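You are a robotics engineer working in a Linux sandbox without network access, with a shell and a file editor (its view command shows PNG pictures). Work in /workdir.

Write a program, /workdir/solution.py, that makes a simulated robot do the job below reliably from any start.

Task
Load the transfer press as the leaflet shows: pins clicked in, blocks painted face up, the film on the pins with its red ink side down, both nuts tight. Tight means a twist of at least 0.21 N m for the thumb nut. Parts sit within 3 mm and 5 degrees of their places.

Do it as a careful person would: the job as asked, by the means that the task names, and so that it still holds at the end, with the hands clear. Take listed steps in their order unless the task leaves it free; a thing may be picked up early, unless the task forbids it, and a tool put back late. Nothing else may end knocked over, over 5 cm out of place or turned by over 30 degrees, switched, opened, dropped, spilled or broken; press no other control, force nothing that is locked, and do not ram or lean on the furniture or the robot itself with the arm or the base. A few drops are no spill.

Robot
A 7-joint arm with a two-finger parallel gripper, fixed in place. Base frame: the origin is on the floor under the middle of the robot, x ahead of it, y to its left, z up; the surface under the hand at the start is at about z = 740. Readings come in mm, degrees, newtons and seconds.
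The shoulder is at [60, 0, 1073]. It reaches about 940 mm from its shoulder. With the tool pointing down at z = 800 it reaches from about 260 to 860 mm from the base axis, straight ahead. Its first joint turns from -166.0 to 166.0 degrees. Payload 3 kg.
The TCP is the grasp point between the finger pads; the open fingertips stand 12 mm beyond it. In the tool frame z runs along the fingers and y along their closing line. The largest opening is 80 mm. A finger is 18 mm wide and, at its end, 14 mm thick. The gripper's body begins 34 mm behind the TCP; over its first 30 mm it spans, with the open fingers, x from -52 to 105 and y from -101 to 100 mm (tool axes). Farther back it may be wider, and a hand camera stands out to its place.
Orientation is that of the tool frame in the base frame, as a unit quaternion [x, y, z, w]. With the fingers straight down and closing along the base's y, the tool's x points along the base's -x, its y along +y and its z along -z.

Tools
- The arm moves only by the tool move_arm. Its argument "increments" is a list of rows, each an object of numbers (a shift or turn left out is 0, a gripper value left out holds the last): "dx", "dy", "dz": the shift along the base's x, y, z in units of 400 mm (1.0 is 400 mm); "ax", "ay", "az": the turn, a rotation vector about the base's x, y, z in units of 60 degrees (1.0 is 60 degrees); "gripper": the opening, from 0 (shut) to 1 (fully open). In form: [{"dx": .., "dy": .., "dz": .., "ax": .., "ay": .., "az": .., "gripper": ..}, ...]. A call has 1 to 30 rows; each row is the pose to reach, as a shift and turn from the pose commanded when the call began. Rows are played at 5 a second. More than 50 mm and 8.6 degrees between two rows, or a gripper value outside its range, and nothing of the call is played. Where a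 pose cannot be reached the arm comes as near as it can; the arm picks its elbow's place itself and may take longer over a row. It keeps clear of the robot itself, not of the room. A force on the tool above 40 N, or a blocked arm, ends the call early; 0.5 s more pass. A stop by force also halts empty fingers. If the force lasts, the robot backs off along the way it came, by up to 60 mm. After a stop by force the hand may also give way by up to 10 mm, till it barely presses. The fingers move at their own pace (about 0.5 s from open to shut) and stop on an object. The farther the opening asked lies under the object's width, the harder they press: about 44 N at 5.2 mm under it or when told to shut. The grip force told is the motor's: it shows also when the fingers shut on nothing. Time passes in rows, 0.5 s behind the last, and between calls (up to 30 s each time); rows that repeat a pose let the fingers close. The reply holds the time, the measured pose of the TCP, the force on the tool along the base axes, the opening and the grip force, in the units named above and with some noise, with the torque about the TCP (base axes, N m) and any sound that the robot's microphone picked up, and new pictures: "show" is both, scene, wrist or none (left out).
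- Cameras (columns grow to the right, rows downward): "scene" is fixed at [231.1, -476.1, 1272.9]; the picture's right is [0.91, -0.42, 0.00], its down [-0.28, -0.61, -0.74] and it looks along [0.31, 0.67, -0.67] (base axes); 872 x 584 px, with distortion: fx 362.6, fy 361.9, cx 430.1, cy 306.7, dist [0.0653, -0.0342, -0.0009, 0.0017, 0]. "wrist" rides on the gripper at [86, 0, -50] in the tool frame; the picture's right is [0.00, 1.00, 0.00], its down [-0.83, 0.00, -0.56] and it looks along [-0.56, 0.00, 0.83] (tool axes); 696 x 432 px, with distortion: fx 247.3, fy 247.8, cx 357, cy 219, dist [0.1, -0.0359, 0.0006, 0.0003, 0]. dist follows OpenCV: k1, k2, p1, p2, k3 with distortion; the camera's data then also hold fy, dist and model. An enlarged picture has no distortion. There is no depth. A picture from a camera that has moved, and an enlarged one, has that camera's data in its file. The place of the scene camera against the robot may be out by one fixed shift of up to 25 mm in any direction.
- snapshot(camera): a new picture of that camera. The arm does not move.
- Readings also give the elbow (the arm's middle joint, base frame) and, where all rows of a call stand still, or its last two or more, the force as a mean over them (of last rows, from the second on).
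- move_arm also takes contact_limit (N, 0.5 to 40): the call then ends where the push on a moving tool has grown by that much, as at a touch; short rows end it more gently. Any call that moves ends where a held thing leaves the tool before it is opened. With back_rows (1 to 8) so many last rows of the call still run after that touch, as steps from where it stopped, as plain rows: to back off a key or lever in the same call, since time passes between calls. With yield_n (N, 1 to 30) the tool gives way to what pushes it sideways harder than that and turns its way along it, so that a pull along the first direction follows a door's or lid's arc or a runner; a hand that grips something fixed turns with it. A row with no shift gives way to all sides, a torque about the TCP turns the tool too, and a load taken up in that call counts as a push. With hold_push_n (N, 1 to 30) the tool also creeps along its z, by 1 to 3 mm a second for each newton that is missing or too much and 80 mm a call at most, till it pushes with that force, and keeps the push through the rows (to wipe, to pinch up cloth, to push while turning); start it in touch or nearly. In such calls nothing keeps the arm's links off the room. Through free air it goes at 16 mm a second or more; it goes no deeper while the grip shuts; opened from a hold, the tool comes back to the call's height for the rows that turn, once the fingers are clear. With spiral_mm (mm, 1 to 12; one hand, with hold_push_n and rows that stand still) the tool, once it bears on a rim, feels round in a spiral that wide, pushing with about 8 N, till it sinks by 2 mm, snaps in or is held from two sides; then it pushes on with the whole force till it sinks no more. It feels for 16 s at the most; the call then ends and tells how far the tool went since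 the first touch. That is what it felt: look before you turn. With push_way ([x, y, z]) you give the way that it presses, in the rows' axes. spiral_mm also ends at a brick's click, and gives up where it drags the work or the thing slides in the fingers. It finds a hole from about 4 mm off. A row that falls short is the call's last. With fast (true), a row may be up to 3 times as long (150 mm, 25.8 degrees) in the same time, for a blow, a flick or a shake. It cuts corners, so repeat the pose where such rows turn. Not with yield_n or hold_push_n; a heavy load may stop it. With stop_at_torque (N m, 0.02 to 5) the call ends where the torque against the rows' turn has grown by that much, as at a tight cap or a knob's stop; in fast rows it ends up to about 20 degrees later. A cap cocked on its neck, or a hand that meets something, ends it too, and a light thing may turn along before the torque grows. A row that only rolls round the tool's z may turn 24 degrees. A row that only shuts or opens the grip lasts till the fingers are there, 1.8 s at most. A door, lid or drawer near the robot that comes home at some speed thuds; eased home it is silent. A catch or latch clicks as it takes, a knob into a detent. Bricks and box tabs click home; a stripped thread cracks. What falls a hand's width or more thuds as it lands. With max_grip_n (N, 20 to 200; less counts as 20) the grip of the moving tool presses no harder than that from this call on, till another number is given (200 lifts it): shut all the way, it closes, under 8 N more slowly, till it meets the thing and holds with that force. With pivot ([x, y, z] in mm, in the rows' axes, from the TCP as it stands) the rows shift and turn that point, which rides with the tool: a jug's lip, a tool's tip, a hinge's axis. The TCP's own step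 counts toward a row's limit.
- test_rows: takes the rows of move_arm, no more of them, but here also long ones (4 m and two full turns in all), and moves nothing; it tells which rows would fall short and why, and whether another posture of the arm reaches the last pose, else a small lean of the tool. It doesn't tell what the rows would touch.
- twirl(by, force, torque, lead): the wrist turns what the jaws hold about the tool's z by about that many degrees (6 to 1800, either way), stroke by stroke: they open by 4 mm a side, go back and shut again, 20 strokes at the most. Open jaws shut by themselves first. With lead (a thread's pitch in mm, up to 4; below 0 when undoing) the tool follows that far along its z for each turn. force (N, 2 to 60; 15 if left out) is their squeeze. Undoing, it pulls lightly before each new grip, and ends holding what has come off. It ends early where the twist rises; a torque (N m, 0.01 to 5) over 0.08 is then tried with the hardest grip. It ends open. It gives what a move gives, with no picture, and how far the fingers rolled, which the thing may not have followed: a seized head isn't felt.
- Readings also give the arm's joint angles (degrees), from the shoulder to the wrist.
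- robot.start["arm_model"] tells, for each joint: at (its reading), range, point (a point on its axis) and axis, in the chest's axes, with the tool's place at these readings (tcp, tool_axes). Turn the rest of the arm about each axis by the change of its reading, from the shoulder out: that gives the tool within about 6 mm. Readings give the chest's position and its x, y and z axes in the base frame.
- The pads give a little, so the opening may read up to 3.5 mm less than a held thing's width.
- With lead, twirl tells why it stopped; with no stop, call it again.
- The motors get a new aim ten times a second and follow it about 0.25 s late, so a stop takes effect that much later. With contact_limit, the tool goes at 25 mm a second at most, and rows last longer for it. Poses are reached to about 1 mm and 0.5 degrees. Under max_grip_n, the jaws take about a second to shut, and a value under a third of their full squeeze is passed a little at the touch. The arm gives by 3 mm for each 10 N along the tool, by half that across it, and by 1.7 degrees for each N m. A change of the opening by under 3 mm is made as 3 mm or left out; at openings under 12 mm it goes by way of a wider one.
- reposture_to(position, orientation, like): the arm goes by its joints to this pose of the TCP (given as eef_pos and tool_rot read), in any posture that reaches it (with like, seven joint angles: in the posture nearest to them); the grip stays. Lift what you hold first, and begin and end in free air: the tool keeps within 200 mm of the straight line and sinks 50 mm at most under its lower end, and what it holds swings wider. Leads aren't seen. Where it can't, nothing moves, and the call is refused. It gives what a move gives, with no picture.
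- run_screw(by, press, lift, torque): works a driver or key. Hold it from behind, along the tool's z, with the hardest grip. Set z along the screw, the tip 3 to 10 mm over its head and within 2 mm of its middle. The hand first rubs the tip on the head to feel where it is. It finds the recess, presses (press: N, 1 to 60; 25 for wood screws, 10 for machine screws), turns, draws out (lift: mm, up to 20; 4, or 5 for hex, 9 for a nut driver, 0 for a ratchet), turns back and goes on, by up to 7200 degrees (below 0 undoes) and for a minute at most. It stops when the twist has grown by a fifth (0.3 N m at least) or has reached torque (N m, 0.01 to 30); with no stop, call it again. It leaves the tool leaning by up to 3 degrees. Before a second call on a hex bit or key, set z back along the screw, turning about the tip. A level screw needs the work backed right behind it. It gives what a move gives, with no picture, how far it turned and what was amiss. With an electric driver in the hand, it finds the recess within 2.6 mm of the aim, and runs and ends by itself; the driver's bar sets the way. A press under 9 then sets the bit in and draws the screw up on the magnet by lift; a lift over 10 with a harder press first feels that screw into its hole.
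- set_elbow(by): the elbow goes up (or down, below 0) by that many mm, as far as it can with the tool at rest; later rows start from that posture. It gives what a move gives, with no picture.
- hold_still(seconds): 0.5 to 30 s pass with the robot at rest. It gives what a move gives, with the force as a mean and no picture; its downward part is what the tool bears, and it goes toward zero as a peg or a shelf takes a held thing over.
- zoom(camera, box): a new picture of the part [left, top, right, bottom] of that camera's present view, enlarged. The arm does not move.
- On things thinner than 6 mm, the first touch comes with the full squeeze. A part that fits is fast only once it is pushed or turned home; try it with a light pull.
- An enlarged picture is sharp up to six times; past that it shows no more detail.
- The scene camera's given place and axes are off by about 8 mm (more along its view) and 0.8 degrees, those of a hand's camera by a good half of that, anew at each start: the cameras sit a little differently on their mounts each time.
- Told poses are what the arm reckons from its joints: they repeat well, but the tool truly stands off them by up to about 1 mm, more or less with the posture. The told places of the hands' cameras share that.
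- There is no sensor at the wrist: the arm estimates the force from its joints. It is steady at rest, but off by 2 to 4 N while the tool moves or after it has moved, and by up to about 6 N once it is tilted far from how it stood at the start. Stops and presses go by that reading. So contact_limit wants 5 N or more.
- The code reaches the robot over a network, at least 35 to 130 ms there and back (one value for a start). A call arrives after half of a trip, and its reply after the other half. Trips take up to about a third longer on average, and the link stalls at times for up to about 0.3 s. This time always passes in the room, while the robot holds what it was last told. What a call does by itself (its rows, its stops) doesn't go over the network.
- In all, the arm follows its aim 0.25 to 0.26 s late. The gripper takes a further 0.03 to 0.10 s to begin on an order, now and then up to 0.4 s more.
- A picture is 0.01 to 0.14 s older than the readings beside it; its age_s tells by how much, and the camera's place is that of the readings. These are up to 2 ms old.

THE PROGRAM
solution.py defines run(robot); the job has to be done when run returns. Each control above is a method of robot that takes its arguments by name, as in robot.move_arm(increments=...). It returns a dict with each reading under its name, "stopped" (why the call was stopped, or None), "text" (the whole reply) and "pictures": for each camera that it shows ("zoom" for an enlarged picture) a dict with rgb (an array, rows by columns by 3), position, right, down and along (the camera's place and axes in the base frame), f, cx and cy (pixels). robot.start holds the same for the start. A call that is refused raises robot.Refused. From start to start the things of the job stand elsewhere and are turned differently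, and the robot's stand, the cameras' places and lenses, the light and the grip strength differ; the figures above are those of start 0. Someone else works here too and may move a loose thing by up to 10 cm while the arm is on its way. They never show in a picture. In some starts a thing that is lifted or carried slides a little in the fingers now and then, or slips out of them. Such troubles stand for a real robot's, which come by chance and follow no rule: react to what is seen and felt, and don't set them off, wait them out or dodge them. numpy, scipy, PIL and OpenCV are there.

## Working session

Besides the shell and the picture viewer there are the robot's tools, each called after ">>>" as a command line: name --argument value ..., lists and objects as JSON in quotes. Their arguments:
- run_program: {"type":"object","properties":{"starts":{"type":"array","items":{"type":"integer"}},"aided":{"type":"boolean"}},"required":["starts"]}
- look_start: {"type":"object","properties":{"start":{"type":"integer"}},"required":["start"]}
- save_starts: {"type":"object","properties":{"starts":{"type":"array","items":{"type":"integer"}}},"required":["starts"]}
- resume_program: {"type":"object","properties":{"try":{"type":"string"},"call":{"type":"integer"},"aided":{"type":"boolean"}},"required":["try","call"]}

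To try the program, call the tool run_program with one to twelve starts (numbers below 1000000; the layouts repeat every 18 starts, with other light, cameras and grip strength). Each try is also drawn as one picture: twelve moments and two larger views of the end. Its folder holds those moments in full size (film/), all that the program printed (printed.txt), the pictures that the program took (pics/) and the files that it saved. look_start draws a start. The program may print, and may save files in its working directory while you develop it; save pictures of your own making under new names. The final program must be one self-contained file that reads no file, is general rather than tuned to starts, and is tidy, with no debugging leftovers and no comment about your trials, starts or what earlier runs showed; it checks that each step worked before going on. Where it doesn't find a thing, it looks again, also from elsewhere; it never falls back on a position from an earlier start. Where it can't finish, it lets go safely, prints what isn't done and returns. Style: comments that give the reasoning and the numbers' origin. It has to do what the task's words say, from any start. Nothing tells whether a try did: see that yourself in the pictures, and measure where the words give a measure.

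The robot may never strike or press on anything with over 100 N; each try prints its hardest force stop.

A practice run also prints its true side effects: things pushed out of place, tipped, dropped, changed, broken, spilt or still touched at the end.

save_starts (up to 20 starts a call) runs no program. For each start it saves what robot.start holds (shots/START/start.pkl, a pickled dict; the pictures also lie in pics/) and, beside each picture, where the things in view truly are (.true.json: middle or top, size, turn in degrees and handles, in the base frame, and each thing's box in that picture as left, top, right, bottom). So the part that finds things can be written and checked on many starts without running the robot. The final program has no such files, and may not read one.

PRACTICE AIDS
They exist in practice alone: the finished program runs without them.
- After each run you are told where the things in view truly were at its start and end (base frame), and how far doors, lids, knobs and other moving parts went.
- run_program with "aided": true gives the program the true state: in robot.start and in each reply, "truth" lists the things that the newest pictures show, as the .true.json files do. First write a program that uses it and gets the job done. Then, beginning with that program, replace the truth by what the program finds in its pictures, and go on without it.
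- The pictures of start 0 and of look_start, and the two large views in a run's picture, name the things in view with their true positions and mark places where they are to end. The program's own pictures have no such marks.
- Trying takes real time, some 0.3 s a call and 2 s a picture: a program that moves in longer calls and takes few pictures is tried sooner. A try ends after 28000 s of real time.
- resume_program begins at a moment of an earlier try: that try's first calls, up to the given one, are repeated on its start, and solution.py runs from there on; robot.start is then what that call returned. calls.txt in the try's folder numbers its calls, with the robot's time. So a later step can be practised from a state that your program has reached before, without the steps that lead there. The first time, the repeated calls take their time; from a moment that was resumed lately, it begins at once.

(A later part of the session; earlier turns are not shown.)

```bash
cd /workdir; for s in 72 73 74 77 78 80 83 84; do echo "== $s"; grep -A1 -E "twists" runs/035_start$s/dbg.txt | cut -c1-220 | head -12; done
```

```text
== 72
twists [-0.12  0.03 -0.14 -0.07 -0.05 -0.01  0.15 -0.05 -0.03 -0.11 -0.07 -0.04 -0.08 -0.04 -0.31 -0.14 -0.04 -0.1  -0.23 -0.03 -0.22 -0.11  0.02 -0.09 -0.1   0.07 -0.07 -0.03 -0.07 -0.13] 
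   widths [30.8 30.8 30.8 30.6 30.6 30.6 30.6 30.6 30.6 30.6 30.6 30.6 30.6 30.6 30.6 30.6 30.6 30.6 30.6 30.6 30.6 30.6 30.6 30.6 30.6 30.6 30.6 30.6 30.6 30.6 30.6]
twists [-0.17 -0.05  0.05 -0.18 -0.15 -0.26  0.04 -0.15 -0.15 -0.09 -0.01  0.04 -0.17 -0.22 -0.04 -0.1  -0.12  0.01  0.02  0.13  0.18  0.35  0.48  0.23  0.25  0.02 -0.21  0.25  0.05  0.1 ] 
   widths [30.6 30.6 30.6 30.6 30.6 30.6 30.6 30.6 30.6 30.6 30.6 30.6 30.6 30.6 30.6 30.6 30.6 30.6 30.6 30.6 30.6 30.6 30.6 30.6 30.6 31.5 31.5 31.1 30.6 31.1 31.5]
twists [-0.17  0.01  0.33  0.29  0.17] 
   widths [31.5 31.5 30.6 31.3 31.5 31.3]
--
twists [-0.11 -0.09  0.    0.03  0.08 -0.02  0.02 -0.09 -0.11 -0.09 -0.05  0.05 -0.03  0.1   0.15  0.04  0.04  0.    0.02  0.02 -0.02 -0.04  0.06  0.11  0.14  0.12  0.11  0.01  0.15  0.1 ] 
   widths [31.5 31.5 31.5 31.5 31.5 31.5 31.5 31.5 31.5 31.5 31.5 31.5 31.5 31.5 31.5 31.5 31.5 31.5 31.5 31.5 31.5 31.5 31.5 31.5 31.5 31.5 31.5 31.5 31.5 31.5 31.5]
twists [-0.01  0.04  0.04  0.06  0.08  0.04  0.11  0.12  0.25  0.24  0.22  0.21  0.01 -0.1  -0.1   0.25  0.29  0.24  0.24  0.2   0.3   0.23  0.22  0.27  0.45  0.25 -0.06 -0.07  0.23  0.3 ] 
   widths [31.5 31.5 31.5 31.5 31.5 31.5 31.5 31.5 31.5 31.5 31.5 31.5 31.5 31.5 31.5 30.8 30.6 30.6 30.6 30.6 30.6 30.6 30.6 30.6 30.6 30.6 31.5 31.5 31.1 30.6 31.5]
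twists [ 0.05 -0.11  0.32  0.22  0.26  0.18 -0.14  0.33  0.08] 
== 73
twists [0.13 0.17 0.07 0.17 0.2  0.16 0.22 0.11 0.18 0.29 0.24 0.21 0.07 0.19 0.32 0.21 0.22 0.17 0.12 0.15 0.19 0.12 0.32 0.19 0.22 0.09 0.24 0.22 0.43 0.57] 
   widths [30.7 30.7 30.7 30.7 30.7 30.7 30.7 30.7 30.7 30.7 30.7 30.7 30.7 30.7 30.7 30.7 30.7 30.7 30.7 30.7 30.7 30.7 30.7 30.7 30.7 30.7 30.7 30.7 30.7 30.7 30.7]
--
twists [0.14 0.17 0.28 0.23 0.22 0.17 0.25 0.04 0.21 0.23 0.3  0.24 0.26 0.12 0.23 0.34 0.19 0.35 0.23 0.38 0.36 0.4  0.4  0.32 0.38 0.53 0.46 0.32 0.08 0.16] 
   widths [30.7 30.7 30.7 30.7 30.7 30.7 30.7 30.7 30.7 30.7 30.7 30.7 30.7 30.7 30.7 30.7 30.7 30.7 30.7 30.7 30.7 30.7 30.7 30.7 30.7 30.7 30.7 30.8 31.5 31.6 31.1]
twists [0.54 0.49 0.24 0.13 0.5  0.23 0.31] 
   widths [30.9 30.8 31.5 31.6 31.1 30.9 31.6 31.6]
--
twists [0.33 0.11 0.05 0.66] 
   widths [30.7 31.5 31.6 31.2 30.9]
--
twists [0.34 0.32 0.37 0.2  0.41 0.3  0.28 0.31 0.65] 
== 74
twists [-0.09 -0.12  0.07  0.06 -0.12 -0.02 -0.08  0.06  0.05  0.01  0.11  0.06  0.19  0.45  0.42  0.32  0.19  0.14  0.29  0.26  0.18 -0.05  0.48  0.5   0.3   0.07  0.6 ] 
   widths [31.1 31.1 31.1 31.1 31.1 31.1 31.1 31.1 31.1 31.1 31.1 31.1 30.8 30.8 30.8 30.8 31.4 31.4 31.1 30.8 31.4 31.4 31.1 30.8 31.4 31.4 31.1 30.8]
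--
twists [-0.03  0.09  0.06  0.03  0.11 -0.02  0.05  0.25  0.17  0.12  0.13  0.12  0.17  0.02  0.09  0.21  0.1   0.19  0.29  0.18  0.07  0.43  0.4   0.6 ] 
   widths [30.5 30.5 30.5 30.5 30.5 30.5 30.5 30.5 30.5 30.5 30.5 30.5 30.5 30.5 30.5 30.5 30.5 30.5 30.5 30.5 30.5 30.5 30.5 30.8 30.8]
--
twists [ 0.52  0.26 -0.01  0.11  0.39  0.    0.07  0.56] 
   widths [30.5 31.1 31.4 31.4 30.8 31.4 31.4 31.1 30.8]
--
twists [-0.11  0.46  0.27  0.29  0.02  0.35  0.24  0.27  0.26  0.48  0.08 -0.01  0.51  0.35  0.18 -0.14  0.43  0.13 -0.05 -0.02  0.53  0.3   0.12 -0.2   0.36  0.22 -0.08  0.12  0.2   0.15] 
   widths [31.4 30.8 31.1 31.4 31.4 30.8 31.1 31.6 31.4 30.8 31.4 31.4 31.1 30.8 31.4 31.4 31.1 30.8 31.4 31.4 30.8 31.1 31.4 31.4 30.8 31.1 31.4 31.4 30.8 31.1 31.4]
twists [-0.09  0.36  0.22  0.21 -0.1   0.44  0.44  0.26  0.07  0.44  0.27  0.    0.03  0.55  0.25  0.13  0.14  0.49  0.13 -0.16  0.54  0.36  0.32  0.18  0.36  0.28  0.26  0.06  0.69] 
== 77
twists [-0.03 -0.13  0.06  0.02 -0.02  0.03 -0.22  0.09  0.18  0.37  0.41  0.2   0.43  0.68] 
   widths [31.5 31.5 31.5 31.5 31.5 31.5 31.5 31.5 31.5 31.5 31.5 31.5 31.2 30.8 30.8]
--
twists [-0.15  0.01 -0.01  0.1  -0.01  0.01  0.02  0.08  0.07 -0.03  0.02  0.01 -0.04 -0.11  0.06  0.06  0.13  0.19  0.3   0.15  0.19  0.16  0.32  0.43  0.33  0.08  0.38  0.53  0.45  0.41] 
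   widths [31.2 31.2 31.2 31.2 31.2 31.2 31.2 31.2 31.2 31.2 31.2 31.2 31.2 31.2 31.2 31.2 31.2 31.2 31.2 31.2 31.2 31.2 31.2 31.2 31.2 31.5 31.2 30.8 30.8 31.2 31.5]
twists [-0.05  0.32  0.53  0.09  0.03  0.66] 
   widths [31.2 31.2 30.4 31.2 31.2 30.8 30.8]
--
twists [ 0.32  0.01  0.52  0.22  0.08 -0.11  0.58] 
   widths [31.2 31.5 30.8 30.8 31.5 31.5 30.8 31.2]
--
twists [0.32 0.4  0.56] 
== 78
twists [-0.27 -0.19 -0.15 -0.27 -0.14 -0.22 -0.22 -0.23 -0.28 -0.31 -0.28 -0.28 -0.16 -0.07 -0.07 -0.27 -0.17 -0.27 -0.25 -0.1  -0.44 -0.32 -0.09 -0.24 -0.13 -0.12 -0.25 -0.1  -0.19 -0.17] 
   widths [30.8 30.8 30.8 30.8 30.8 30.8 30.8 30.8 30.8 30.8 30.8 30.8 30.8 30.8 30.8 30.8 30.8 30.8 30.8 30.8 30.8 30.8 30.8 30.8 30.8 30.8 30.8 30.8 30.8 30.8 30.8]
twists [-0.15 -0.2  -0.2  -0.04  0.04  0.23 -0.05 -0.06 -0.19  0.19 -0.22  0.04 -0.26  0.21 -0.03 -0.34 -0.36  0.01 -0.22 -0.1   0.09 -0.15  0.   -0.35  0.15  0.07 -0.1  -0.21  0.19  0.05] 
   widths [30.8 30.8 30.8 30.8 30.8 30.8 30.8 31.6 31.6 31.1 31.1 31.6 31.6 31.1 31.3 31.6 31.6 30.8 31.3 31.6 31.3 30.8 31.6 31.6 31.3 30.8 31.6 31.6 31.3 31.1 31.6]
twists [-0.17 -0.06 -0.02  0.19  0.04 -0.15  0.21  0.1  -0.09  0.01  0.16  0.05 -0.19  0.01 -0.04 -0.07 -0.5   0.23  0.19 -0.12 -0.14  0.09  0.07 -0.02 -0.06  0.12  0.03 -0.37  0.26  0.07] 
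   widths [31.6 31.6 31.1 31.3 31.6 31.6 30.8 31.3 31.6 31.3 30.8 31.6 31.6 31.3 30.8 31.6 31.6 31.1 31.1 31.6 31.6 30.8 31.3 31.6 31.6 30.8 31.3 31.6 31.3 30.8 31.6]
--
twists [-0.12 -0.15  0.08  0.09  0.01 -0.16  0.12 -0.12 -0.13 -0.41  0.    0.08 -0.17 -0.29  0.11  0.15 -0.25  0.06  0.   -0.17 -0.08  0.11  0.07 -0.15 -0.34  0.21 -0.06 -0.24 -0.11  0.05] 
   widths [31.6 31.6 31.3 31.1 31.6 31.6 31.1 31.3 31.6 31.6 30.8 31.3 31.6 31.3 30.8 31.6 31.6 31.3 31.1 31.6 31.6 31.3 31.1 31.6 31.6 30.8 31.3 31.6 31.6 30.8 31.3]
twists [ 0.06  0.19  0.08  0.17  0.13 -0.2   0.11  0.05  0.02 -0.22  0.05 -0.07  0.07 -0.16  0.08 -0.03 -0.16  0.07 -0.14 -0.37 -0.27  0.25  0.06 -0.09 -0.34  0.06 -0.02 -0.02 -0.19 -0.07] 
   widths [31.3 31.6 31.3 30.8 31.6 31.6 31.3 31.1 31.6 31.6 31.1 31.3 31.6 31.6 30.8 31.3 31.6 31.3 30.8 31.6 31.6 31.3 30.8 31.6 31.6 31.3 31.1 31.6 31.6 30.8 31.3]
twists [ 0.08 -0.11 -0.27 -0.04  0.08 -0.2   0.25 -0.02  0.13 -0.18  0.09 -0.17 -0.18 -0.21  0.26 -0.06 -0.27 -0.05  0.18  0.01 -0.17 -0.09  0.01 -0.07 -0.23 -0.09  0.12 -0.01 -0.15  0.21] 
== 80
twists [-0.15 -0.1  -0.09 -0.11  0.02  0.13 -0.08 -0.08  0.2   0.2  -0.12 -0.01 -0.33  0.2  -0.08 -0.14 -0.02  0.12  0.02 -0.13 -0.07  0.    0.07 -0.21  0.    0.19  0.   -0.19  0.09 -0.03] 
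   widths [31.7 31.7 31.7 31.7 31.7 31.7 31.7 31.7 31.  30.6 31.  31.7 31.7 31.  31.  31.7 31.7 31.  31.3 31.7 31.3 30.6 31.3 31.7 31.3 31.  31.7 31.7 31.  31.  31.7]
twists [-0.06 -0.11  0.18  0.01 -0.16 -0.22  0.12 -0.04 -0.27 -0.07  0.1  -0.02 -0.16  0.14  0.23 -0.1  -0.22  0.24  0.05  0.05 -0.15  0.2  -0.11 -0.2  -0.18  0.2  -0.02 -0.04  0.14  0.11] 
   widths [31.7 31.7 31.  31.3 31.7 31.7 31.  31.3 31.7 31.3 30.6 31.3 31.7 31.3 31.  31.7 31.7 31.  31.  31.7 31.7 31.  31.3 31.7 31.7 31.  31.3 31.7 31.3 30.6 31.7]
twists [-0.04 -0.17  0.2   0.09  0.   -0.21  0.23  0.11  0.04 -0.12  0.19  0.06 -0.08 -0.01  0.02  0.1  -0.06  0.22  0.11  0.17 -0.12  0.3 ] 
   widths [31.3 31.7 31.3 31.  31.7 31.7 31.  31.  31.7 31.7 31.  31.3 31.7 31.3 30.6 31.3 31.7 31.3 31.  31.7 31.7 31.3 31. ]
--
twists [-0.04 -0.08 -0.13 -0.04  0.03 -0.09 -0.05 -0.02  0.    0.02 -0.01 -0.06 -0.04 -0.05  0.12  0.02  0.06  0.04  0.06  0.13  0.15 -0.08  0.14  0.15  0.16  0.13  0.13 -0.03  0.16  0.23] 
   widths [31.  31.  31.  31.  31.  31.  31.  31.  31.  31.  31.  31.  31.  31.  31.  31.  31.  31.  31.  31.  31.7 31.7 31.3 30.6 30.6 30.6 31.3 31.7 31.3 31.  31.7]
twists [ 0.15 -0.07  0.14  0.04 -0.01 -0.14  0.24  0.06  0.09 -0.08  0.21  0.13  0.06 -0.08  0.15 -0.03 -0.17 -0.18  0.2  -0.03  0.01  0.    0.06  0.02 -0.1   0.13  0.06  0.01 -0.1   0.2 ] 
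   widths [31.7 31.7 31.  31.  31.7 31.7 31.  30.6 31.7 31.7 31.  31.  31.7 31.7 31.  31.  31.7 31.7 31.  31.3 31.7 31.3 30.6 31.3 31.7 31.3 31.  31.7 31.7 31.  31. ]
twists [ 0.16  0.   -0.13  0.24  0.11 -0.07 -0.07  0.16  0.08 -0.13 -0.01  0.23  0.14 -0.08  0.25  0.21 -0.11 -0.11  0.1   0.07  0.01 -0.07  0.26  0.11  0.01 -0.12  0.21  0.09 -0.04  0.07] 
== 83
twists [-0.06 -0.01  0.07  0.05  0.05  0.06 -0.13  0.02 -0.03  0.09 -0.05  0.05 -0.01  0.11  0.09  0.08  0.06  0.09  0.03 -0.07  0.05  0.14  0.19  0.06  0.09  0.08  0.07  0.23  0.17  0.13] 
   widths [30.5 30.5 30.5 30.5 30.5 30.5 30.5 30.5 30.5 30.5 30.5 30.5 30.5 30.5 30.5 30.5 30.5 30.5 30.5 30.5 30.5 30.5 30.5 30.5 30.5 30.5 30.5 30.5 30.5 30.5 30.5]
twists [0.13 0.08 0.21 0.19 0.1  0.13 0.37 0.52 0.6 ] 
   widths [30.5 30.5 30.5 30.5 30.5 30.5 30.5 30.5 30.5 30.5]
--
twists [ 0.12  0.23  0.16  0.05  0.03  0.22  0.28  0.2  -0.02  0.16  0.26  0.25  0.23  0.27  0.23  0.24  0.23  0.1   0.05  0.18  0.13  0.45  0.21  0.29  0.29  0.15  0.37  0.36  0.38  0.32] 
   widths [31.1 31.1 31.1 31.1 31.1 30.8 30.5 30.5 30.5 30.5 30.5 30.5 30.5 30.5 30.5 30.5 30.5 30.5 30.5 30.5 30.5 30.5 30.5 30.5 30.5 30.5 30.5 30.5 30.5 30.5 30.5]
twists [0.4  0.67] 
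   widths [30.8 30.8 30.8]
--
twists [0.27 0.88] 
   widths [31.4 30.8 31.1]
== 84
twists [-0.15 -0.05 -0.11 -0.03 -0.14 -0.08 -0.16 -0.06 -0.05 -0.13 -0.19 -0.08  0.05  0.01 -0.15  0.11 -0.11 -0.14 -0.06 -0.01 -0.12 -0.03 -0.03  0.01 -0.15 -0.02  0.03  0.07  0.16  0.34] 
   widths [30.5 30.5 30.5 30.5 30.5 30.5 30.5 30.5 30.5 30.5 30.5 30.5 30.5 30.5 30.5 30.5 30.5 30.5 30.5 30.5 30.5 30.5 30.5 30.5 30.5 30.5 30.5 30.5 30.5 30.8 30.8]
twists [ 0.39  0.22  0.04 -0.21  0.19  0.11  0.15  0.06  0.17  0.12 -0.02  0.28  0.32  0.31 -0.14  0.44  0.16  0.06 -0.08  0.35  0.09  0.   -0.12  0.33  0.24 -0.01  0.18  0.19  0.09 -0.02] 
   widths [30.8 31.1 31.6 31.4 30.8 31.1 31.4 31.4 30.8 31.4 31.4 31.1 30.8 31.4 31.4 31.1 30.8 31.4 31.4 30.8 31.1 31.4 31.4 30.8 31.1 31.6 31.1 30.8 31.4 31.6 31.1]
twists [ 0.41  0.11  0.14 -0.07  0.28  0.15  0.1  -0.09  0.46  0.15  0.06  0.01  0.37  0.24 -0.11  0.21  0.38 -0.02 -0.07  0.41  0.37  0.15 -0.1   0.54  0.09  0.06 -0.28  0.29  0.17 -0.15] 
   widths [31.1 30.8 31.4 31.4 31.1 30.8 31.4 31.4 30.8 31.1 31.4 31.4 30.8 31.1 31.4 31.1 30.8 31.4 31.4 31.1 30.8 31.4 31.4 30.8 31.1 31.4 31.4 30.8 31.1 31.6 31.4]
--
twists [ 0.    0.22  0.1  -0.11  0.42  0.26  0.06 -0.02  0.32  0.3   0.04 -0.03  0.32  0.13  0.11 -0.1   0.32  0.17 -0.1   0.26  0.33  0.2   0.14  0.23  0.19  0.17 -0.14  0.32  0.19  0.02] 
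   widths [31.1 30.8 31.4 31.6 31.1 30.8 31.4 31.4 31.1 30.8 31.4 31.4 30.8 31.1 31.4 31.4 30.8 31.1 31.4 31.4 30.8 31.4 31.4 31.1 30.8 31.4 31.4 31.1 30.8 31.4 31.4]
twists [-0.21  0.34  0.11 -0.16 -0.07  0.37  0.15 -0.05  0.3   0.26  0.12 -0.19  0.34  0.24 -0.08 -0.17  0.46  0.2  -0.04 -0.06  0.17  0.23 -0.11  0.11  0.3   0.12 -0.23  0.41  0.22  0.18] 
   widths [31.4 30.8 31.1 31.4 31.4 30.8 31.4 31.6 31.1 30.8 31.4 31.4 31.1 30.8 31.4 31.4 30.8 31.1 31.4 31.4 30.8 31.1 31.6 31.4 30.8 31.4 31.6 31.1 30.8 31.4 31.4]
twists [-0.11  0.38  0.05  0.11 -0.18  0.35  0.08 -0.01  0.    0.24  0.24 -0.16  0.35  0.01  0.16 -0.17  0.29  0.12  0.08 -0.14  0.28  0.14  0.07 -0.03  0.11  0.09] 
```

```bash
cd /workdir; sed -n '6p;11p;24p' runs/036_start80/dbg.txt; cat dev/exp.py | head -70; cat dev/aided.py; cat dev/drop.py
```

```text
10:-0.20/31.0/Y-58.0 20:-0.09/31.0 30:-0.03/31.0 40:-0.13/31.0 50:-0.17/31.0 60:-0.07/31.0/Y-109.0 70:-0.20/31.0 73:-0.18/31.0 76:-0.08/31.0 79:-0.02/31.0 82:-0.07/30.6/Y-131.0 85:-0.03/30.6 88:-0.07/30.6 91:-0.10/30.6 94:-0.12/30.6 97:-0.15/30.6/Y-147.0 100:-0.17/30.6 103:-0.16/30.6 106:-0.17/30.6 109:-0.10/30.6 112:-0.04/30.6/Y-162.0 115:-0.05/30.6 118:-0.11/30.6 121:-0.14/30.6 124:-0.15/30.6 127:-0.10/30.6/Y-177.0 130:-0.11/30.6 133:-0.20/30.6 136:-0.10/30.6 139:-0.11/30.6 142:-0.08/30.6/Y168.0 145:-0.09/30.6 148:-0.07/30.6 151:-0.11/30.6 154:-0.08/30.6 157:-0.07/30.6/Y152.0 160:-0.08/30.6 163:-0.08/30.6 166:-0.06/30.6 169:-0.13/30.6 172:-0.14/30.6/Y138.0 175:-0.07/30.6 178:-0.12/30.6 181:-0.08/30.6 184:-0.07/30.6 187:-0.04/30.6/Y122.0 190:-0.11/30.6 193:-0.14/30.6 196:-0.12/30.6 199:0.03/30.6 202:0.05/30.6/Y107.0 205:-0.04/30.6 208:-0.14/30.6 211:-0.02/30.6 214:-0.10/30.6 217:-0.12/30.6/Y92.0 220:-0.10/30.6 223:-0.12/30.6 226:-0.14/30.6 229:-0.13/30.6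 232:-0.06/30.6/Y77.0 235:-0.06/30.6
3:-0.04/31.0/Y71.0 6:-0.10/31.0 9:-0.07/31.0 12:-0.07/31.0 15:-0.10/31.0 18:-0.14/31.0/Y56.0 21:-0.07/31.0 24:-0.07/31.0 27:-0.06/31.0 30:-0.05/31.0 33:-0.02/31.3/Y42.0 36:-0.07/31.3 39:-0.04/31.7 42:-0.08/31.7 45:-0.09/31.7 48:-0.06/31.3/Y41.0 51:-0.16/31.3 54:-0.37/31.0 57:-0.16/30.6 60:0.04/30.6 63:0.01/30.6/Y37.0 66:0.07/30.6 69:0.05/30.6 72:0.07/31.0 75:0.02/31.3 78:-0.02/31.3/Y30.0 81:-0.04/31.7 84:-0.06/31.7 87:-0.21/31.7 90:-0.27/31.3 93:-0.20/31.0/Y30.0 96:-0.29/31.0 99:-0.03/30.6 102:-0.04/30.6 105:-0.07/31.0 108:-0.02/31.3/Y28.0 111:-0.02/31.3 114:-0.10/31.3 117:-0.06/31.7 120:-0.02/31.3 123:-0.09/31.3/Y27.0 126:-0.16/31.0 129:-0.24/30.6 132:-0.00/30.6 135:0.06/31.0 138:0.05/31.0/Y26.0 141:0.08/31.3
10:-0.19/31.7/Y-177.0 20:-0.10/31.7 30:-0.08/31.7 40:-0.05/31.7 50:-0.14/31.7 60:-0.04/31.7/Y136.0 70:-0.18/31.3 73:-0.27/31.0 76:-0.21/30.6 79:-0.19/30.6 82:-0.15/30.6/Y131.0 85:-0.22/30.6 88:-0.07/30.6 91:-0.00/30.6 94:-0.13/30.6 97:-0.01/30.6/Y117.0 100:0.03/30.6 103:0.01/30.6 106:-0.03/30.6 109:-0.18/30.6 112:-0.05/30.6/Y102.0 115:-0.07/30.6 118:-0.12/30.6 121:-0.00/31.0 124:-0.08/31.3 127:-0.02/31.3/Y96.0 130:-0.12/31.7 133:-0.18/31.7 136:-0.10/31.7 139:-0.18/31.3 142:-0.20/31.0/Y96.0 145:-0.37/31.0 148:0.01/30.6 151:0.04/31.0 154:0.06/31.0 157:0.09/31.3/Y94.0 160:0.04/31.7 163:-0.13/31.7 166:-0.20/31.7 169:-0.14/31.3 172:-0.24/31.3/Y94.0 175:-0.30/31.0 178:-0.19/30.6 181:0.01/30.6 184:0.09/31.0 187:-0.04/31.3/Y93.0 190:-0.01/31.3 193:0.01/31.7 196:-0.16/31.7
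def show(c,tag,r):
    dbg(' ',tag,'t%.0f'%r['clock'],'tcp',apply(inv(c.press),c.arm.tool[:3,3]),'F',r['force'],'w',r['width'],'g',r['grasp_force'],'stop',(r['stopped'] or '')[:60],'|',[l for l in r['text'].split('\n') if l.split(':')[0] not in STD and l!=r['stopped']])
STD=['clock', 'eef_pos', 'tool_rot', 'force', 'mean force', 'ft_torque', 'width', 'grasp_force', 'joint angles', 'elbow', "joints allow a turn about the tool's z of", 'chest position', 'chest axes','truth']
def rel(c,at): 
    r=inv(c.press)@at; return np.r_[r[:3,3],heading(r[:3,0]),r[:3,2]]
IMS=[]
def keep(view,items):
    cv2.imwrite('h%02d.jpg'%len(IMS),draw(view,items)[...,::-1]); dbg('   pic',len(IMS)); IMS.append(1)
def draw(view,items,up=1,gamma=.7):
    im=(255*(np.clip(view.image,0,255)/255)**gamma).astype('u1'); im=cv2.resize(im,None,fx=up,fy=up,interpolation=cv2.INTER_CUBIC)
    for it in items:
        shape,at=it[:2]; col=it[2] if len(it)>2 else (255,0,255)
        rows=visible_edges(view,shape,at,it[3] if len(it)>3 else Solids())
        for u,v in view.project(apply(at,rows[:,:3])):
            cv2.circle(im,(int(((u+.5)*up-.5)*16),int(((v+.5)*up-.5)*16)),14,col,-1,cv2.LINE_AA,4)
    return im
SHAPES=dict(PIN=PIN,COLLAR=COLLAR,NUT=NUT,BLOCK=BLOCK,PLATEN=PLATEN,BOARD=BOARD,HOLDER=HOLDER,FILM=FILM)
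def sname(S): return [k for k,v in SHAPES.items() if v is S][0]
class Counted:
    def __init__(s,r): s.r=r; s.n=0; s.start=r.start; s.Refused=r.Refused
    def __getattr__(s,k):
        def f(**a):
            s.n+=1; r=getattr(s.r,k)(**a)
            if r.get('stopped') and 'changed by as much' not in r['stopped']: dbg('STOP call',s.n,k,r['stopped'][:70],'tcp',np.array(r['eef_pos']),'J',np.array(r['joint angles']).round(),'F',r['force'])
            return r
        return f
def slim(st):
    d=dict(st); d['pictures']={k:dict(w,rgb=w['rgb'].shape) for k,w in st['pictures'].items()}; return d
SAVED={}
def dump_station(v):
    if id(v) not in SAVED:
        SAVED[id(v)]=(v,'station_%d.pkl'%len(SAVED)); d=dict(v.__dict__); d['image']=np.clip(d['image']+.5,0,255).astype('u1'); d['blockers']=list(d['blockers']); d['before']=None; _pk.dump(d,open(SAVED[id(v)][1],'wb'))
    return SAVED[id(v)][1]
def load_station(f):
    v=View.__new__(View); v.__dict__=_pk.load(open(f,'rb')); v.image=v.image.astype('f4'); v.blockers=Solids(v.blockers); return v
def checkpoint(c,tag):
    _pk.dump(dict(start=slim(c.robot.start),press=c.press,bench=c.bench,corr=c.arm.correction,things={k:(sname(S),at) for k,(S,at) in c.things.items() if k!='unseen'},placed=c.placed,scorr=c.scene_correction,hints=c.hints,stations={k:dump_station(v) for k,v in c.stations.items()}),open(f'state_{tag}.pkl','wb')); dbg('CHECKPOINT',tag,'call',c.robot.n)
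def restore(cls,robot,f):
    d=_pk.load(open(f,'rb'))
    for w in d['start']['pictures'].values(): w['rgb']=np.zeros(w['rgb'],'u1') if isinstance(w['rgb'],tuple) else w['rgb']
    robot=Counted(robot); robot.start=d['start']; c=cls(robot); robot.c=c; c.press=d['press']; c.bench=d.get('bench',c.press); c.arm.correction=d['corr']
    c.things={k:(SHAPES[S],at) for k,(S,at) in d['things'].items()}
    c.placed=d['placed'] or set(); c.scene_correction=d.get('scorr',np.eye(4)); c.hints=d.get('hints',{})
    c.stations={k:load_station(f.rsplit('/',1)[0]+'/'+n) for k,n in d.get('stations',{}).items()}
    c.arm.note(robot.hold_still(seconds=.5)); return c

def true(c,name=None,cam='wrist'):
    r=c.robot.snapshot(camera=cam); o=[]
    for t in r.get('truth',[]):
        if name is None or name in t['name']: o.append((t['name'],apply(inv(c.bench),t['centre']).round(1).tolist(),round((t['yaw']-heading(c.bench[:3,0])+180)%360-180,1)))
    return str(o)
TN={'register pin':PIN,'pressure collar':COLLAR,'thumb nut':NUT,'press platen':PLATEN,'fittings board':BOARD,'film holder':HOLDER,'mounted film':FILM,'white painting block':BLOCK,'yellow painting block':BLOCK,'blue painting block':BLOCK}
def check(c,names=None):
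    T=c.robot.start.get('truth',[]); o=[]
    for n in names or c.things:
        S,at=c.things[n]; ts=[t for t in T if TN.get(t['name']) is S and (S is not BLOCK or t['name'].split()[0]==n.split()[0])]
        if not ts: o.append(n+':?'); continue
        t=min(ts,key=lambda t:np.linalg.norm(at[:3,3]-t['centre'])); e=np.linalg.norm(at[:3,3]-t['centre'])
        o.append('%s:%.1f'%(n.replace('first ','1').replace('second ','2').replace(' block',''),e)+('/%d'%((heading(-at[:3,2])-t['yaw']+180)%360-180) if S is PIN else ''))
    dbg('CHECK',' '.join(o),'missing',str([n for n in PARTS if n not in c.things]))
class Dropper(Counted):
    def arm_drops(s,c,names,seed=0):
        rng=np.random.default_rng(seed+int(abs(sum(s.start['joint angles']))*10)+int(np.asarray(s.start['pictures']['wrist']['rgb']).sum()%1000))
        s.c=c; s.due={n:int(rng.uniform(1,55 if 'pin' in n else 24)) for n in names}
    def move_arm(s,**a):
        call=Counted.__getattr__(s,'move_arm'); c=s.__dict__.get('c'); rows=a['increments']
        if c is None or not c.held or c.held.name not in s.__dict__.get('due',{}) or len(a)>1 or rows[0]==rows[-1] and len(rows)>1: return call(**a)
        n=c.held.name
        if s.due[n]>=len(rows): s.due[n]-=len(rows); return call(**a)
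        k=s.due.pop(n); g=min(1,(c.arm.width+9)/80)
        rows=[dict(r) for r in rows[:k+2]]
        for r in rows[k:]: r['gripper']=g
        call(increments=rows); r=call(increments=[dict(gripper=0)]*2); Counted.__getattr__(s,'hold_still')(seconds=2)
        key={'pin':'pin','collar':'collar','nut':'nut','block':n.split()[0]}.get(n.split()[-1],n); key='mounted' if n=='film' else key
        T=[(apply(inv(c.bench),t['centre']).round().tolist(),round(t.get('tilt',-1))) for t in s.r.snapshot(camera='scene').get('truth',[]) if key in t['name']]
        dbg('DROP',n,'true',str(T)); r['stopped']='dev drop'; return r
def run(robot):
    global T0; T0=_time.time()
    try:
        if 'STATE' in globals(): c=restore(Loader,robot,STATE); c.robot.__class__=Dropper
        else:
            c=Loader(Dropper(robot)); c.find_press(); c.survey(); c.note_press(); check(c); checkpoint(c,'survey')
        c.robot.arm_drops(c,DROPS,SEED)
        for name in PARTS:
            if name in c.placed: continue
            try: c.persist(c.load,name); dbg('DONE',name,'real %.0f'%(_time.time()-T0)); checkpoint(c,'load_'+name.replace(' ',''))
            except Trouble as t:
                dbg('FAILED',name,str(t)); break
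            if name==LAST: break
    except Exception:
        import traceback; dbg(traceback.format_exc()); raise
```

```bash
cd /workdir; grep -h "  lift" runs/035_start*/dbg.txt | grep -v "stop  |" | cut -c1-200 | head; echo; grep -h "^verify" runs/035_start*/dbg.txt | awk '{n=$2" "$3; s=($4 ~ /^[0-9]/)?$4:$3; k=($4 ~ /^[0-9]/)?$3:$2; print k, s}' | sort | awk '{a[$1]=a[$1]" "$2} END{for(k in a) print k, a[k]}' | cut -c1-220; cat src/55_parts.py
```

```text
  lift t1093 tcp [119.08 -17.35 110.9 ] F [-3.3 -0.9  0.7] w 30.4 g 33.8 stop stopped in row 4: the force on the tool changed by as much a | []
  lift t1138 tcp [119.26 -19.13 110.6 ] F [-3.4 -1.6  2.1] w 30.6 g 34.3 stop stopped in row 4: the force on the tool changed by as much a | []
  lift t1184 tcp [119.05 -19.77 113.1 ] F [-1.6  0.2  4.3] w 30.6 g 31.5 stop stopped in row 4: the force on the tool changed by as much a | []
  lift t1228 tcp [118.91 -23.44 111.6 ] F [-5.1 -1.7  1. ] w 31.1 g 33.7 stop stopped in row 4: the force on the tool changed by as much a | []
  lift t1272 tcp [118.62 -24.57 110.1 ] F [-3.9 -1.3  0.4] w 30.6 g 33.1 stop stopped in row 4: the force on the tool changed by as much a | []

nut  0.89 0.89 0.89 0.9 0.9 0.91 0.91 0.91 0.91 0.92 0.92 0.92 0.92 0.92 0.93 0.93 0.93 0.93 0.93 0.94 0.94 0.94
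block  0.55 0.58 0.58 0.61 0.64 0.64 0.65 0.65 0.68 0.69 0.71 0.72 0.75 0.76 0.77 0.78 0.79 0.79 0.8 0.81 0.82 0.82 0.83 0.84 0.84 0.84 0.84 0.85 0.86 0.87 0.87 0.87 0.88
film  0.98 0.98 0.98 0.98 0.98 0.98 0.98 0.98 0.98 0.98 0.98
platen  0.8 0.8 0.81 0.82 0.83 0.84 0.86 0.87 0.88 0.89 0.89
pin  0.75 0.76 0.79 0.79 0.8 0.81 0.82 0.82 0.82 0.82 0.83 0.83 0.83 0.83 0.83 0.84 0.84 0.84 0.84 0.84 0.84 0.84 0.85
collar  0.85 0.86 0.87 0.87 0.87 0.88 0.88 0.88 0.88 0.88 0.89 0.89 0.9 0.91 0.91 0.91 0.92 0.92 0.92 0.92 0.92 0.93


# ---------------------------------------------------------------------------------------------
# Finding the loose parts.
# ---------------------------------------------------------------------------------------------

def lowest(solids):
    return (solids.poses[:, 2, 3] - solids.extent(np.tile(Z, (len(solids.round), 1, 1)))[:, 0]).min()


def near(solids, point, reach):
    gaps = solids.gaps(Solids([rod(1, (point[2] - 1, point[2] + 1), *point[:2])]))
    return Solids(itertools.compress(solids, gaps < reach))


def lay(shape, at, floor):
    """The pose raised or lowered until the thing just touches the height `floor`."""
    return shift(z=floor - lowest(shape.solids.moved(at))) @ at


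def tilt(at):
    return angle_between(at[:3, 2], Z)


def rests(shape, *ways):
    """Poses of a thing on a floor at z = 0; each way is a tilt and the headings to try."""
    return shape, [lay(shape, turn(Z, yaw) @ turn(Y, tip), 0) for tip, yaws in ways for yaw in yaws]


SMALL = (PIN, COLLAR, NUT)
# The ways that things lie, the usual ones first. Discs also stand on their rim or lean on a neighbour.
RESTS = [rests(COLLAR, (0, [0])), rests(NUT, (0, [0]), (180, [0])), rests(PIN, (90, range(0, 360, 5))),
         rests(NUT, (35, range(0, 360, 15))), rests(COLLAR, (90, range(0, 180, 6))),
         rests(NUT, (90, range(0, 360, 8)), (145, range(0, 360, 15))), rests(COLLAR, (35, range(0, 360, 20))),
         *(rests(shape, (0, range(0, 180, 2))) for shape in (BLOCK, PLATEN, BOARD, HOLDER))]


def floor_at(solids, point):
    """The height of the highest broad and level top under a point; 0 beyond the bench."""
    local = np.einsum("sji,sj->si", solids.poses[:, :3, :3], point - solids.poses[:, :3, 3])
    halves = solids.halves[:, :2]
    under = (np.abs(local[:, :2]) < halves).all(1) & (halves.min(1) > 20) & (solids.poses[:, 2, 2] > 0.999)
    return round((solids.poses[under, 2, 3] + solids.halves[under, 2]).max(initial=0), 1)


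def clashes(shape, at, known):
    """Whether a thing would be inside another. The solids have no holes, so pegs and studs are left out."""
    mine, others = (Solids(solid for solid in solids if not solid[2] or solid[1][0] > 5)
                    for solids in (shape.solids.moved(at), known))
    return mine.gaps(others).min() < -3.5


def fits_in(shape, at, known):
    """Whether a thing could lie there: on a floor, and not inside anything else."""
    return abs(lowest(shape.solids.moved(at)) - floor_at(known, at[:3, 3])) < 3 and not clashes(shape, at, known)


def floors_near(known, place, reach):
    """The floors at the bench's height or above it; none is higher than the loaded press."""
    floors = {floor_at(known, point) for point in patch(shift(*place), reach)}
    return {floor for floor in floors if BENCH_Z - 1 < floor < BENCH_Z + 85}


def come_to_rest(views, shape, at, blockers, reach):
    """Fit a thing that touches a floor. Within 12 degrees of lying square, it does lie square."""
    floor = lowest(shape.solids.moved(at))
    if abs(tilt(at) - 90 * round(tilt(at) / 90)) > 12:
        at = lay(shape, fit(views, shape, at, (3, 3, 0.5, 10, 10, 10), reach, blockers)[0], floor)
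    square = 90 * round(tilt(at) / 90)
    if abs(tilt(at) - square) > 12:
        return fit(views, shape, at, (3, 3, 0.7, 5, 5, 5), reach / 2, blockers)
    axis = (turn(Z, heading(at[:3, 2])) @ turn(Y, square))[:3, 2]
    at = lay(shape, pose((swing(at[:3, 2], axis) @ at)[:3, :3], at[:3, 3]), floor)
    return fit(views, shape, at, (3, 3, 0.3, 0, 0, 5), reach, blockers)


def verdict(views, shape, at, known):
    """The support of a pose in several views. They disagree by up to 1 mm, so each may shift it a little."""
    shares = [len(visible_edges(view, shape, at, known)) + 1 for view in views]
    return np.average([fit([view], shape, at, (0.6, 0.6, 0, 0, 0, 1), 1.2, known)[1] for view in views], weights=shares)


def polish(views, shape, at, known):
    """The best pose, with its support, close to a rough one."""
    mm, step = (0.3, 1.5) if shape in SMALL else (0.7, 0.5)
    found = []
    # A pin's pegs differ by 2 mm in thickness only, so it is tried both ways round.
    for flip in (0, 180) if shape is PIN else (0,):
        guesses = [about(at[:3, 3], turn(Z, flip + step * k)) @ at for k in range(-3, 4)]
        rest, score = come_to_rest(views, shape, search(views, shape, guesses, 8 * mm, mm, 1)[0][1], known, 2.5 * mm)
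        found.append((rest, verdict(views, shape, rest, known) if len(views) > 1 else score))
    return max(found, key=lambda f: f[1])


Sighting = collections.namedtuple("Sighting", "support shape at")


def identify(views, place, reach, shapes, known):
    """The best Sighting of one of the shapes within `reach` of a place on a floor."""
    best = Sighting(0, None, None)
    for shape, ways in RESTS:
        if shape in shapes and best.support < 0.8:
            # A thing that lies beside a higher floor may seem to be on it, and the other way round.
            floors = floors_near(known, place, 10) if shape in SMALL else {BENCH_Z}
            rough = [found for floor in floors for found in search(
                views, shape, [shift(*place[:2], floor) @ way for way in ways], reach,
                0.5 if shape in SMALL else 1.2, min(len(ways), 4))]
            for _, at in sorted(rough, key=lambda f: -f[0])[:4]:
                at, score = polish(views, shape, at, known)
                if score > best.support and fits_in(shape, at, known):
                    best = Sighting(score, shape, at)
                if best.support > 0.8:
                    break
    return best


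def identify_fallen(views, guess, reach, shape, known):
    """The best Sighting of a thing that may have come to lie anyhow, at or near a guessed pose.
    It takes two views at least."""
    # With 30 pixels to the thing's radius, these steps leave its outline two pixels off at most.
    mm, place = max(0.7, shape.radius / 30), guess[:3, 3]
    tips = [turn(Y, tip) for tip in range(0, 181, 15)] if shape in SMALL else [
        turn(axis, tip) for axis in (X, Y) for tip in range(-90, 91, 15)]
    ways = [turn(Z, yaw) @ way for way in (lay(shape, tip, 0) for tip in tips) for yaw in range(0, 360, 6)]
    rough = (at for floor in floors_near(known, place, shape.radius)
             for _, at in search(views, shape, [shift(*place[:2], floor) @ way for way in ways], reach, mm, 8))
    best, bearers = Sighting(0, None, None), Solids(solid for solid in known if solid[0][2, 2] > 0.999)
    for start in itertools.chain([guess], rough):
        # A pin's pegs are nearly alike, so it is tried both ways round.
        for at in (start, start @ turn(Y, 180)) if shape is PIN else (start,):
            for width in (4 * mm, 2 * mm):
                at = fit(views, shape, at, (width, width, 2 * width, 8, 8, 5), width, known)[0]
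            # It has to lie on something level; the highest such place is on the studs.
            if (shape.solids.moved(at).gaps(bearers).min() < 4 and at[2, 3] < BENCH_Z + 125
                    and not clashes(shape, at, known)):
                best = max(best, Sighting(verdict(views, shape, at, known), shape, at), key=lambda s: s.support)
        if best.support > 0.8:
            break
    return best


def best_views(views, points, known, count):
    """The views that show most of the points, and show them largest."""
    shares = [(view.sees(points) & ~known.hide(points, view.eye)).mean() for view in views]
    order = np.argsort([-share ** 2 * view.scale(points[0]) for share, view in zip(shares, views)])
    return [views[i] for i in order[:count] if shares[i] > 0.3]


def lumps(views, frame, half, floors, known, radius=NUT.radius):
    """Places in a patch where edges crowd that nothing known accounts for, as (density, place),
    the densest first. `radius` is that of the thing sought."""
    found, mm = [], max(1.3, radius / 30)
    size = int(radius / mm) + 1
    disc = cv2.getStructuringElement(cv2.MORPH_ELLIPSE, (2 * size + 1,) * 2).astype(np.float32)
    for floor in floors:
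        edges = seen = 0
        for view in views:
            maps, valid, grid = view.edges(shift(z=floor + 8 - frame[2, 3]) @ frame, half, mm, floor, known)
            # Squared, since stains and soft shadows have many faint edges.
            edges, seen = edges + np.square(maps), seen + valid
        seen = cv2.filter2D(seen.astype(np.float32), -1, disc) + 0.3 * disc.sum()
        edges = np.array([np.maximum(cv2.filter2D(e, -1, disc), 0) / seen for e in edges])
        # Edges that run at right angles to one another count most: a mere line has none.
        density = (np.sqrt(edges * np.roll(edges, DIRECTIONS // 2, 0)) + edges / 2).mean(0) * size / 14
        for v, u in np.argwhere((density == cv2.dilate(density, disc.astype(np.uint8))) & (density > 0.004)):
            r = size * 2 // 3
            around = np.s_[max(0, v - r):v + r + 1, max(0, u - r):u + r + 1]
            weight = np.maximum(density[around] - density[v, u] / 2, 0)
            found.append((density[v, u], np.average(grid[around].reshape(-1, 3), 0, weight.ravel())))
    return sorted(found, key=lambda f: -f[0])


def landing(view, point, known):
    """Where the line of sight through a point comes within 8 mm of something under it."""
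    points = np.array([view.at_height(point, z) for z in BENCH_Z + np.arange(100, 7, -2)])
    return points[np.r_[known.hide(points - 8 * Z, points)[:-1], True].argmax()]


def find_large(views, shape, tiles, reach, known, tries):
    """Sightings of a large thing on the bench within `reach` of the tiles' middles, the best first."""
    ways = next(ways for kind, ways in RESTS if kind is shape)
    rough = []
    for tile in tiles:
        seeing = best_views(views, patch(shift(*tile), reach / 2, z=18), Solids(), 3)
        if seeing:
            rough += search(seeing, shape, [shift(*tile) @ way for way in ways], reach, 2.0, 4, 25, known)
    chosen = []
    for _, at in sorted(rough, key=lambda f: -f[0]):
        if len(chosen) < tries and fits_in(shape, at, known) and all(distance(at, other) > 6 for other in chosen):
            chosen.append(at)
    found = []
    for at in chosen:
        # Far-apart views disagree by a mm or two, so each one judges for itself.
        fits = [polish([view], shape, at, known) for view in best_views(views, apply(at, shape.edges[:, :3]), known, 2)]
        if fits:
            found.append(Sighting(np.mean([f[1] for f in fits]), shape, max(fits, key=lambda f: f[1])[0]))
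    return sorted(found, key=lambda f: -f.support)


def tint(view, points):
    """The colour of a face as the logarithms of green and blue over red, which no shade changes."""
    colours = view.colours(points)
    colour = np.median(colours, 0) + 5 if len(colours) else np.ones(3)
    return np.log(colour[1:] / colour[0])


def side_in_sight(view, at):
    """From 1 where the eye is square over a flat thing's top to -1 where it is square under it."""
    return unit(apply(inv(at), view.eye))[2]


def green_up(views, film):
    """The film's edges are the same both ways up, but its tab is green on top and red on the ink side."""
    view = max(views, key=lambda view: abs(side_in_sight(view, film)))
    green = tint(view, patch(film @ shift(y=-53), 90, 15))[0]
    return film if green * side_in_sight(view, film) > 0 else film @ turn(Y, 180)
```

```bash
cd /workdir; f=$(grep -l "lift t1093" runs/035_start*/dbg.txt); echo $f; grep -n -B22 -A6 "lift t1093" $f | cut -c1-170
```

```text
runs/035_start76/dbg.txt
350-   pic 71
351-press seen 0.68 [0.06 0.1  0.01]
352-  lower t1030 tcp [120.7  -11.66 108.9 ] F [-1.3 -1.2  0.8] w 31.3 g 34.3 stop stopped in row 11: the force on the tool changed by as much  | []
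353-left 1.01
354-  first turn 36 t1031 tcp [120.49 -12.29 108.7 ] F [-1.9 -0.3  1.4] w 31.3 g 33.9 stop  | []
355-review 0.8 [-0.01  3.8  -0.01  0.36]
356-verify second nut 0.92 [-1.26 -3.84 -0.05] 0.0
357-   pic 72
358-TROUBLE second nut the second nut does not sit in its place
359-cross 2 0 95.51 25 260
360-review 0.78 [-0.03 -1.14 -0.   -0.23]
361-inspect 1 0 None
362-   pic 73
363-inspect 2 0 None
364-   pic 74
365-fallen 0.71 [118.79 -13.54 103.25   0.16  -0.03  -0.08   1.  ]
366-   pic 75
367-pick second nut [118.79 -13.54 103.25   0.16  -0.03  -0.08   1.  ] tool [119.13 -17.52 110.17 -85.1   -0.01   0.17  -0.98] cost 7.33 open 42.2 
368-confirm second nut 0.54 -0.03 [1.12 0.61 0.03]
369-   pic 76
370-  lower t1090 tcp [119.5  -16.51 110.4 ] F [-1.5 -0.1  1.5] w 41.9 g 0.0 stop  | []
371-  grip t1091 tcp [119.43 -16.58 110.4 ] F [-1.8  0.2  1.3] w 30.8 g 34.2 stop  | []
372:  lift t1093 tcp [119.08 -17.35 110.9 ] F [-3.3 -0.9  0.7] w 30.4 g 33.8 stop stopped in row 4: the force on the tool changed by as much a | []
373-cross 1 0 18.95 15 132
374-STOP call 673 move_arm stopped in row 1: the held thing left the tool; the commanded pose is  tcp [784.8 163.7 872.5] J [ 14.  44.  -2.  86.  10.  43. -45.] F [-2.1 -
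375-TROUBLE second nut a move ended early (stopped in row 1: the held thing left the tool; the commanded pose is now the measured one)
376-LOST second nut [119.13 -12.37 125.39  94.23  -0.    -0.     1.  ]
377-review 0.54 [ 0.4   4.02 -0.01 -0.06]
378-inspect 1 0 None
```

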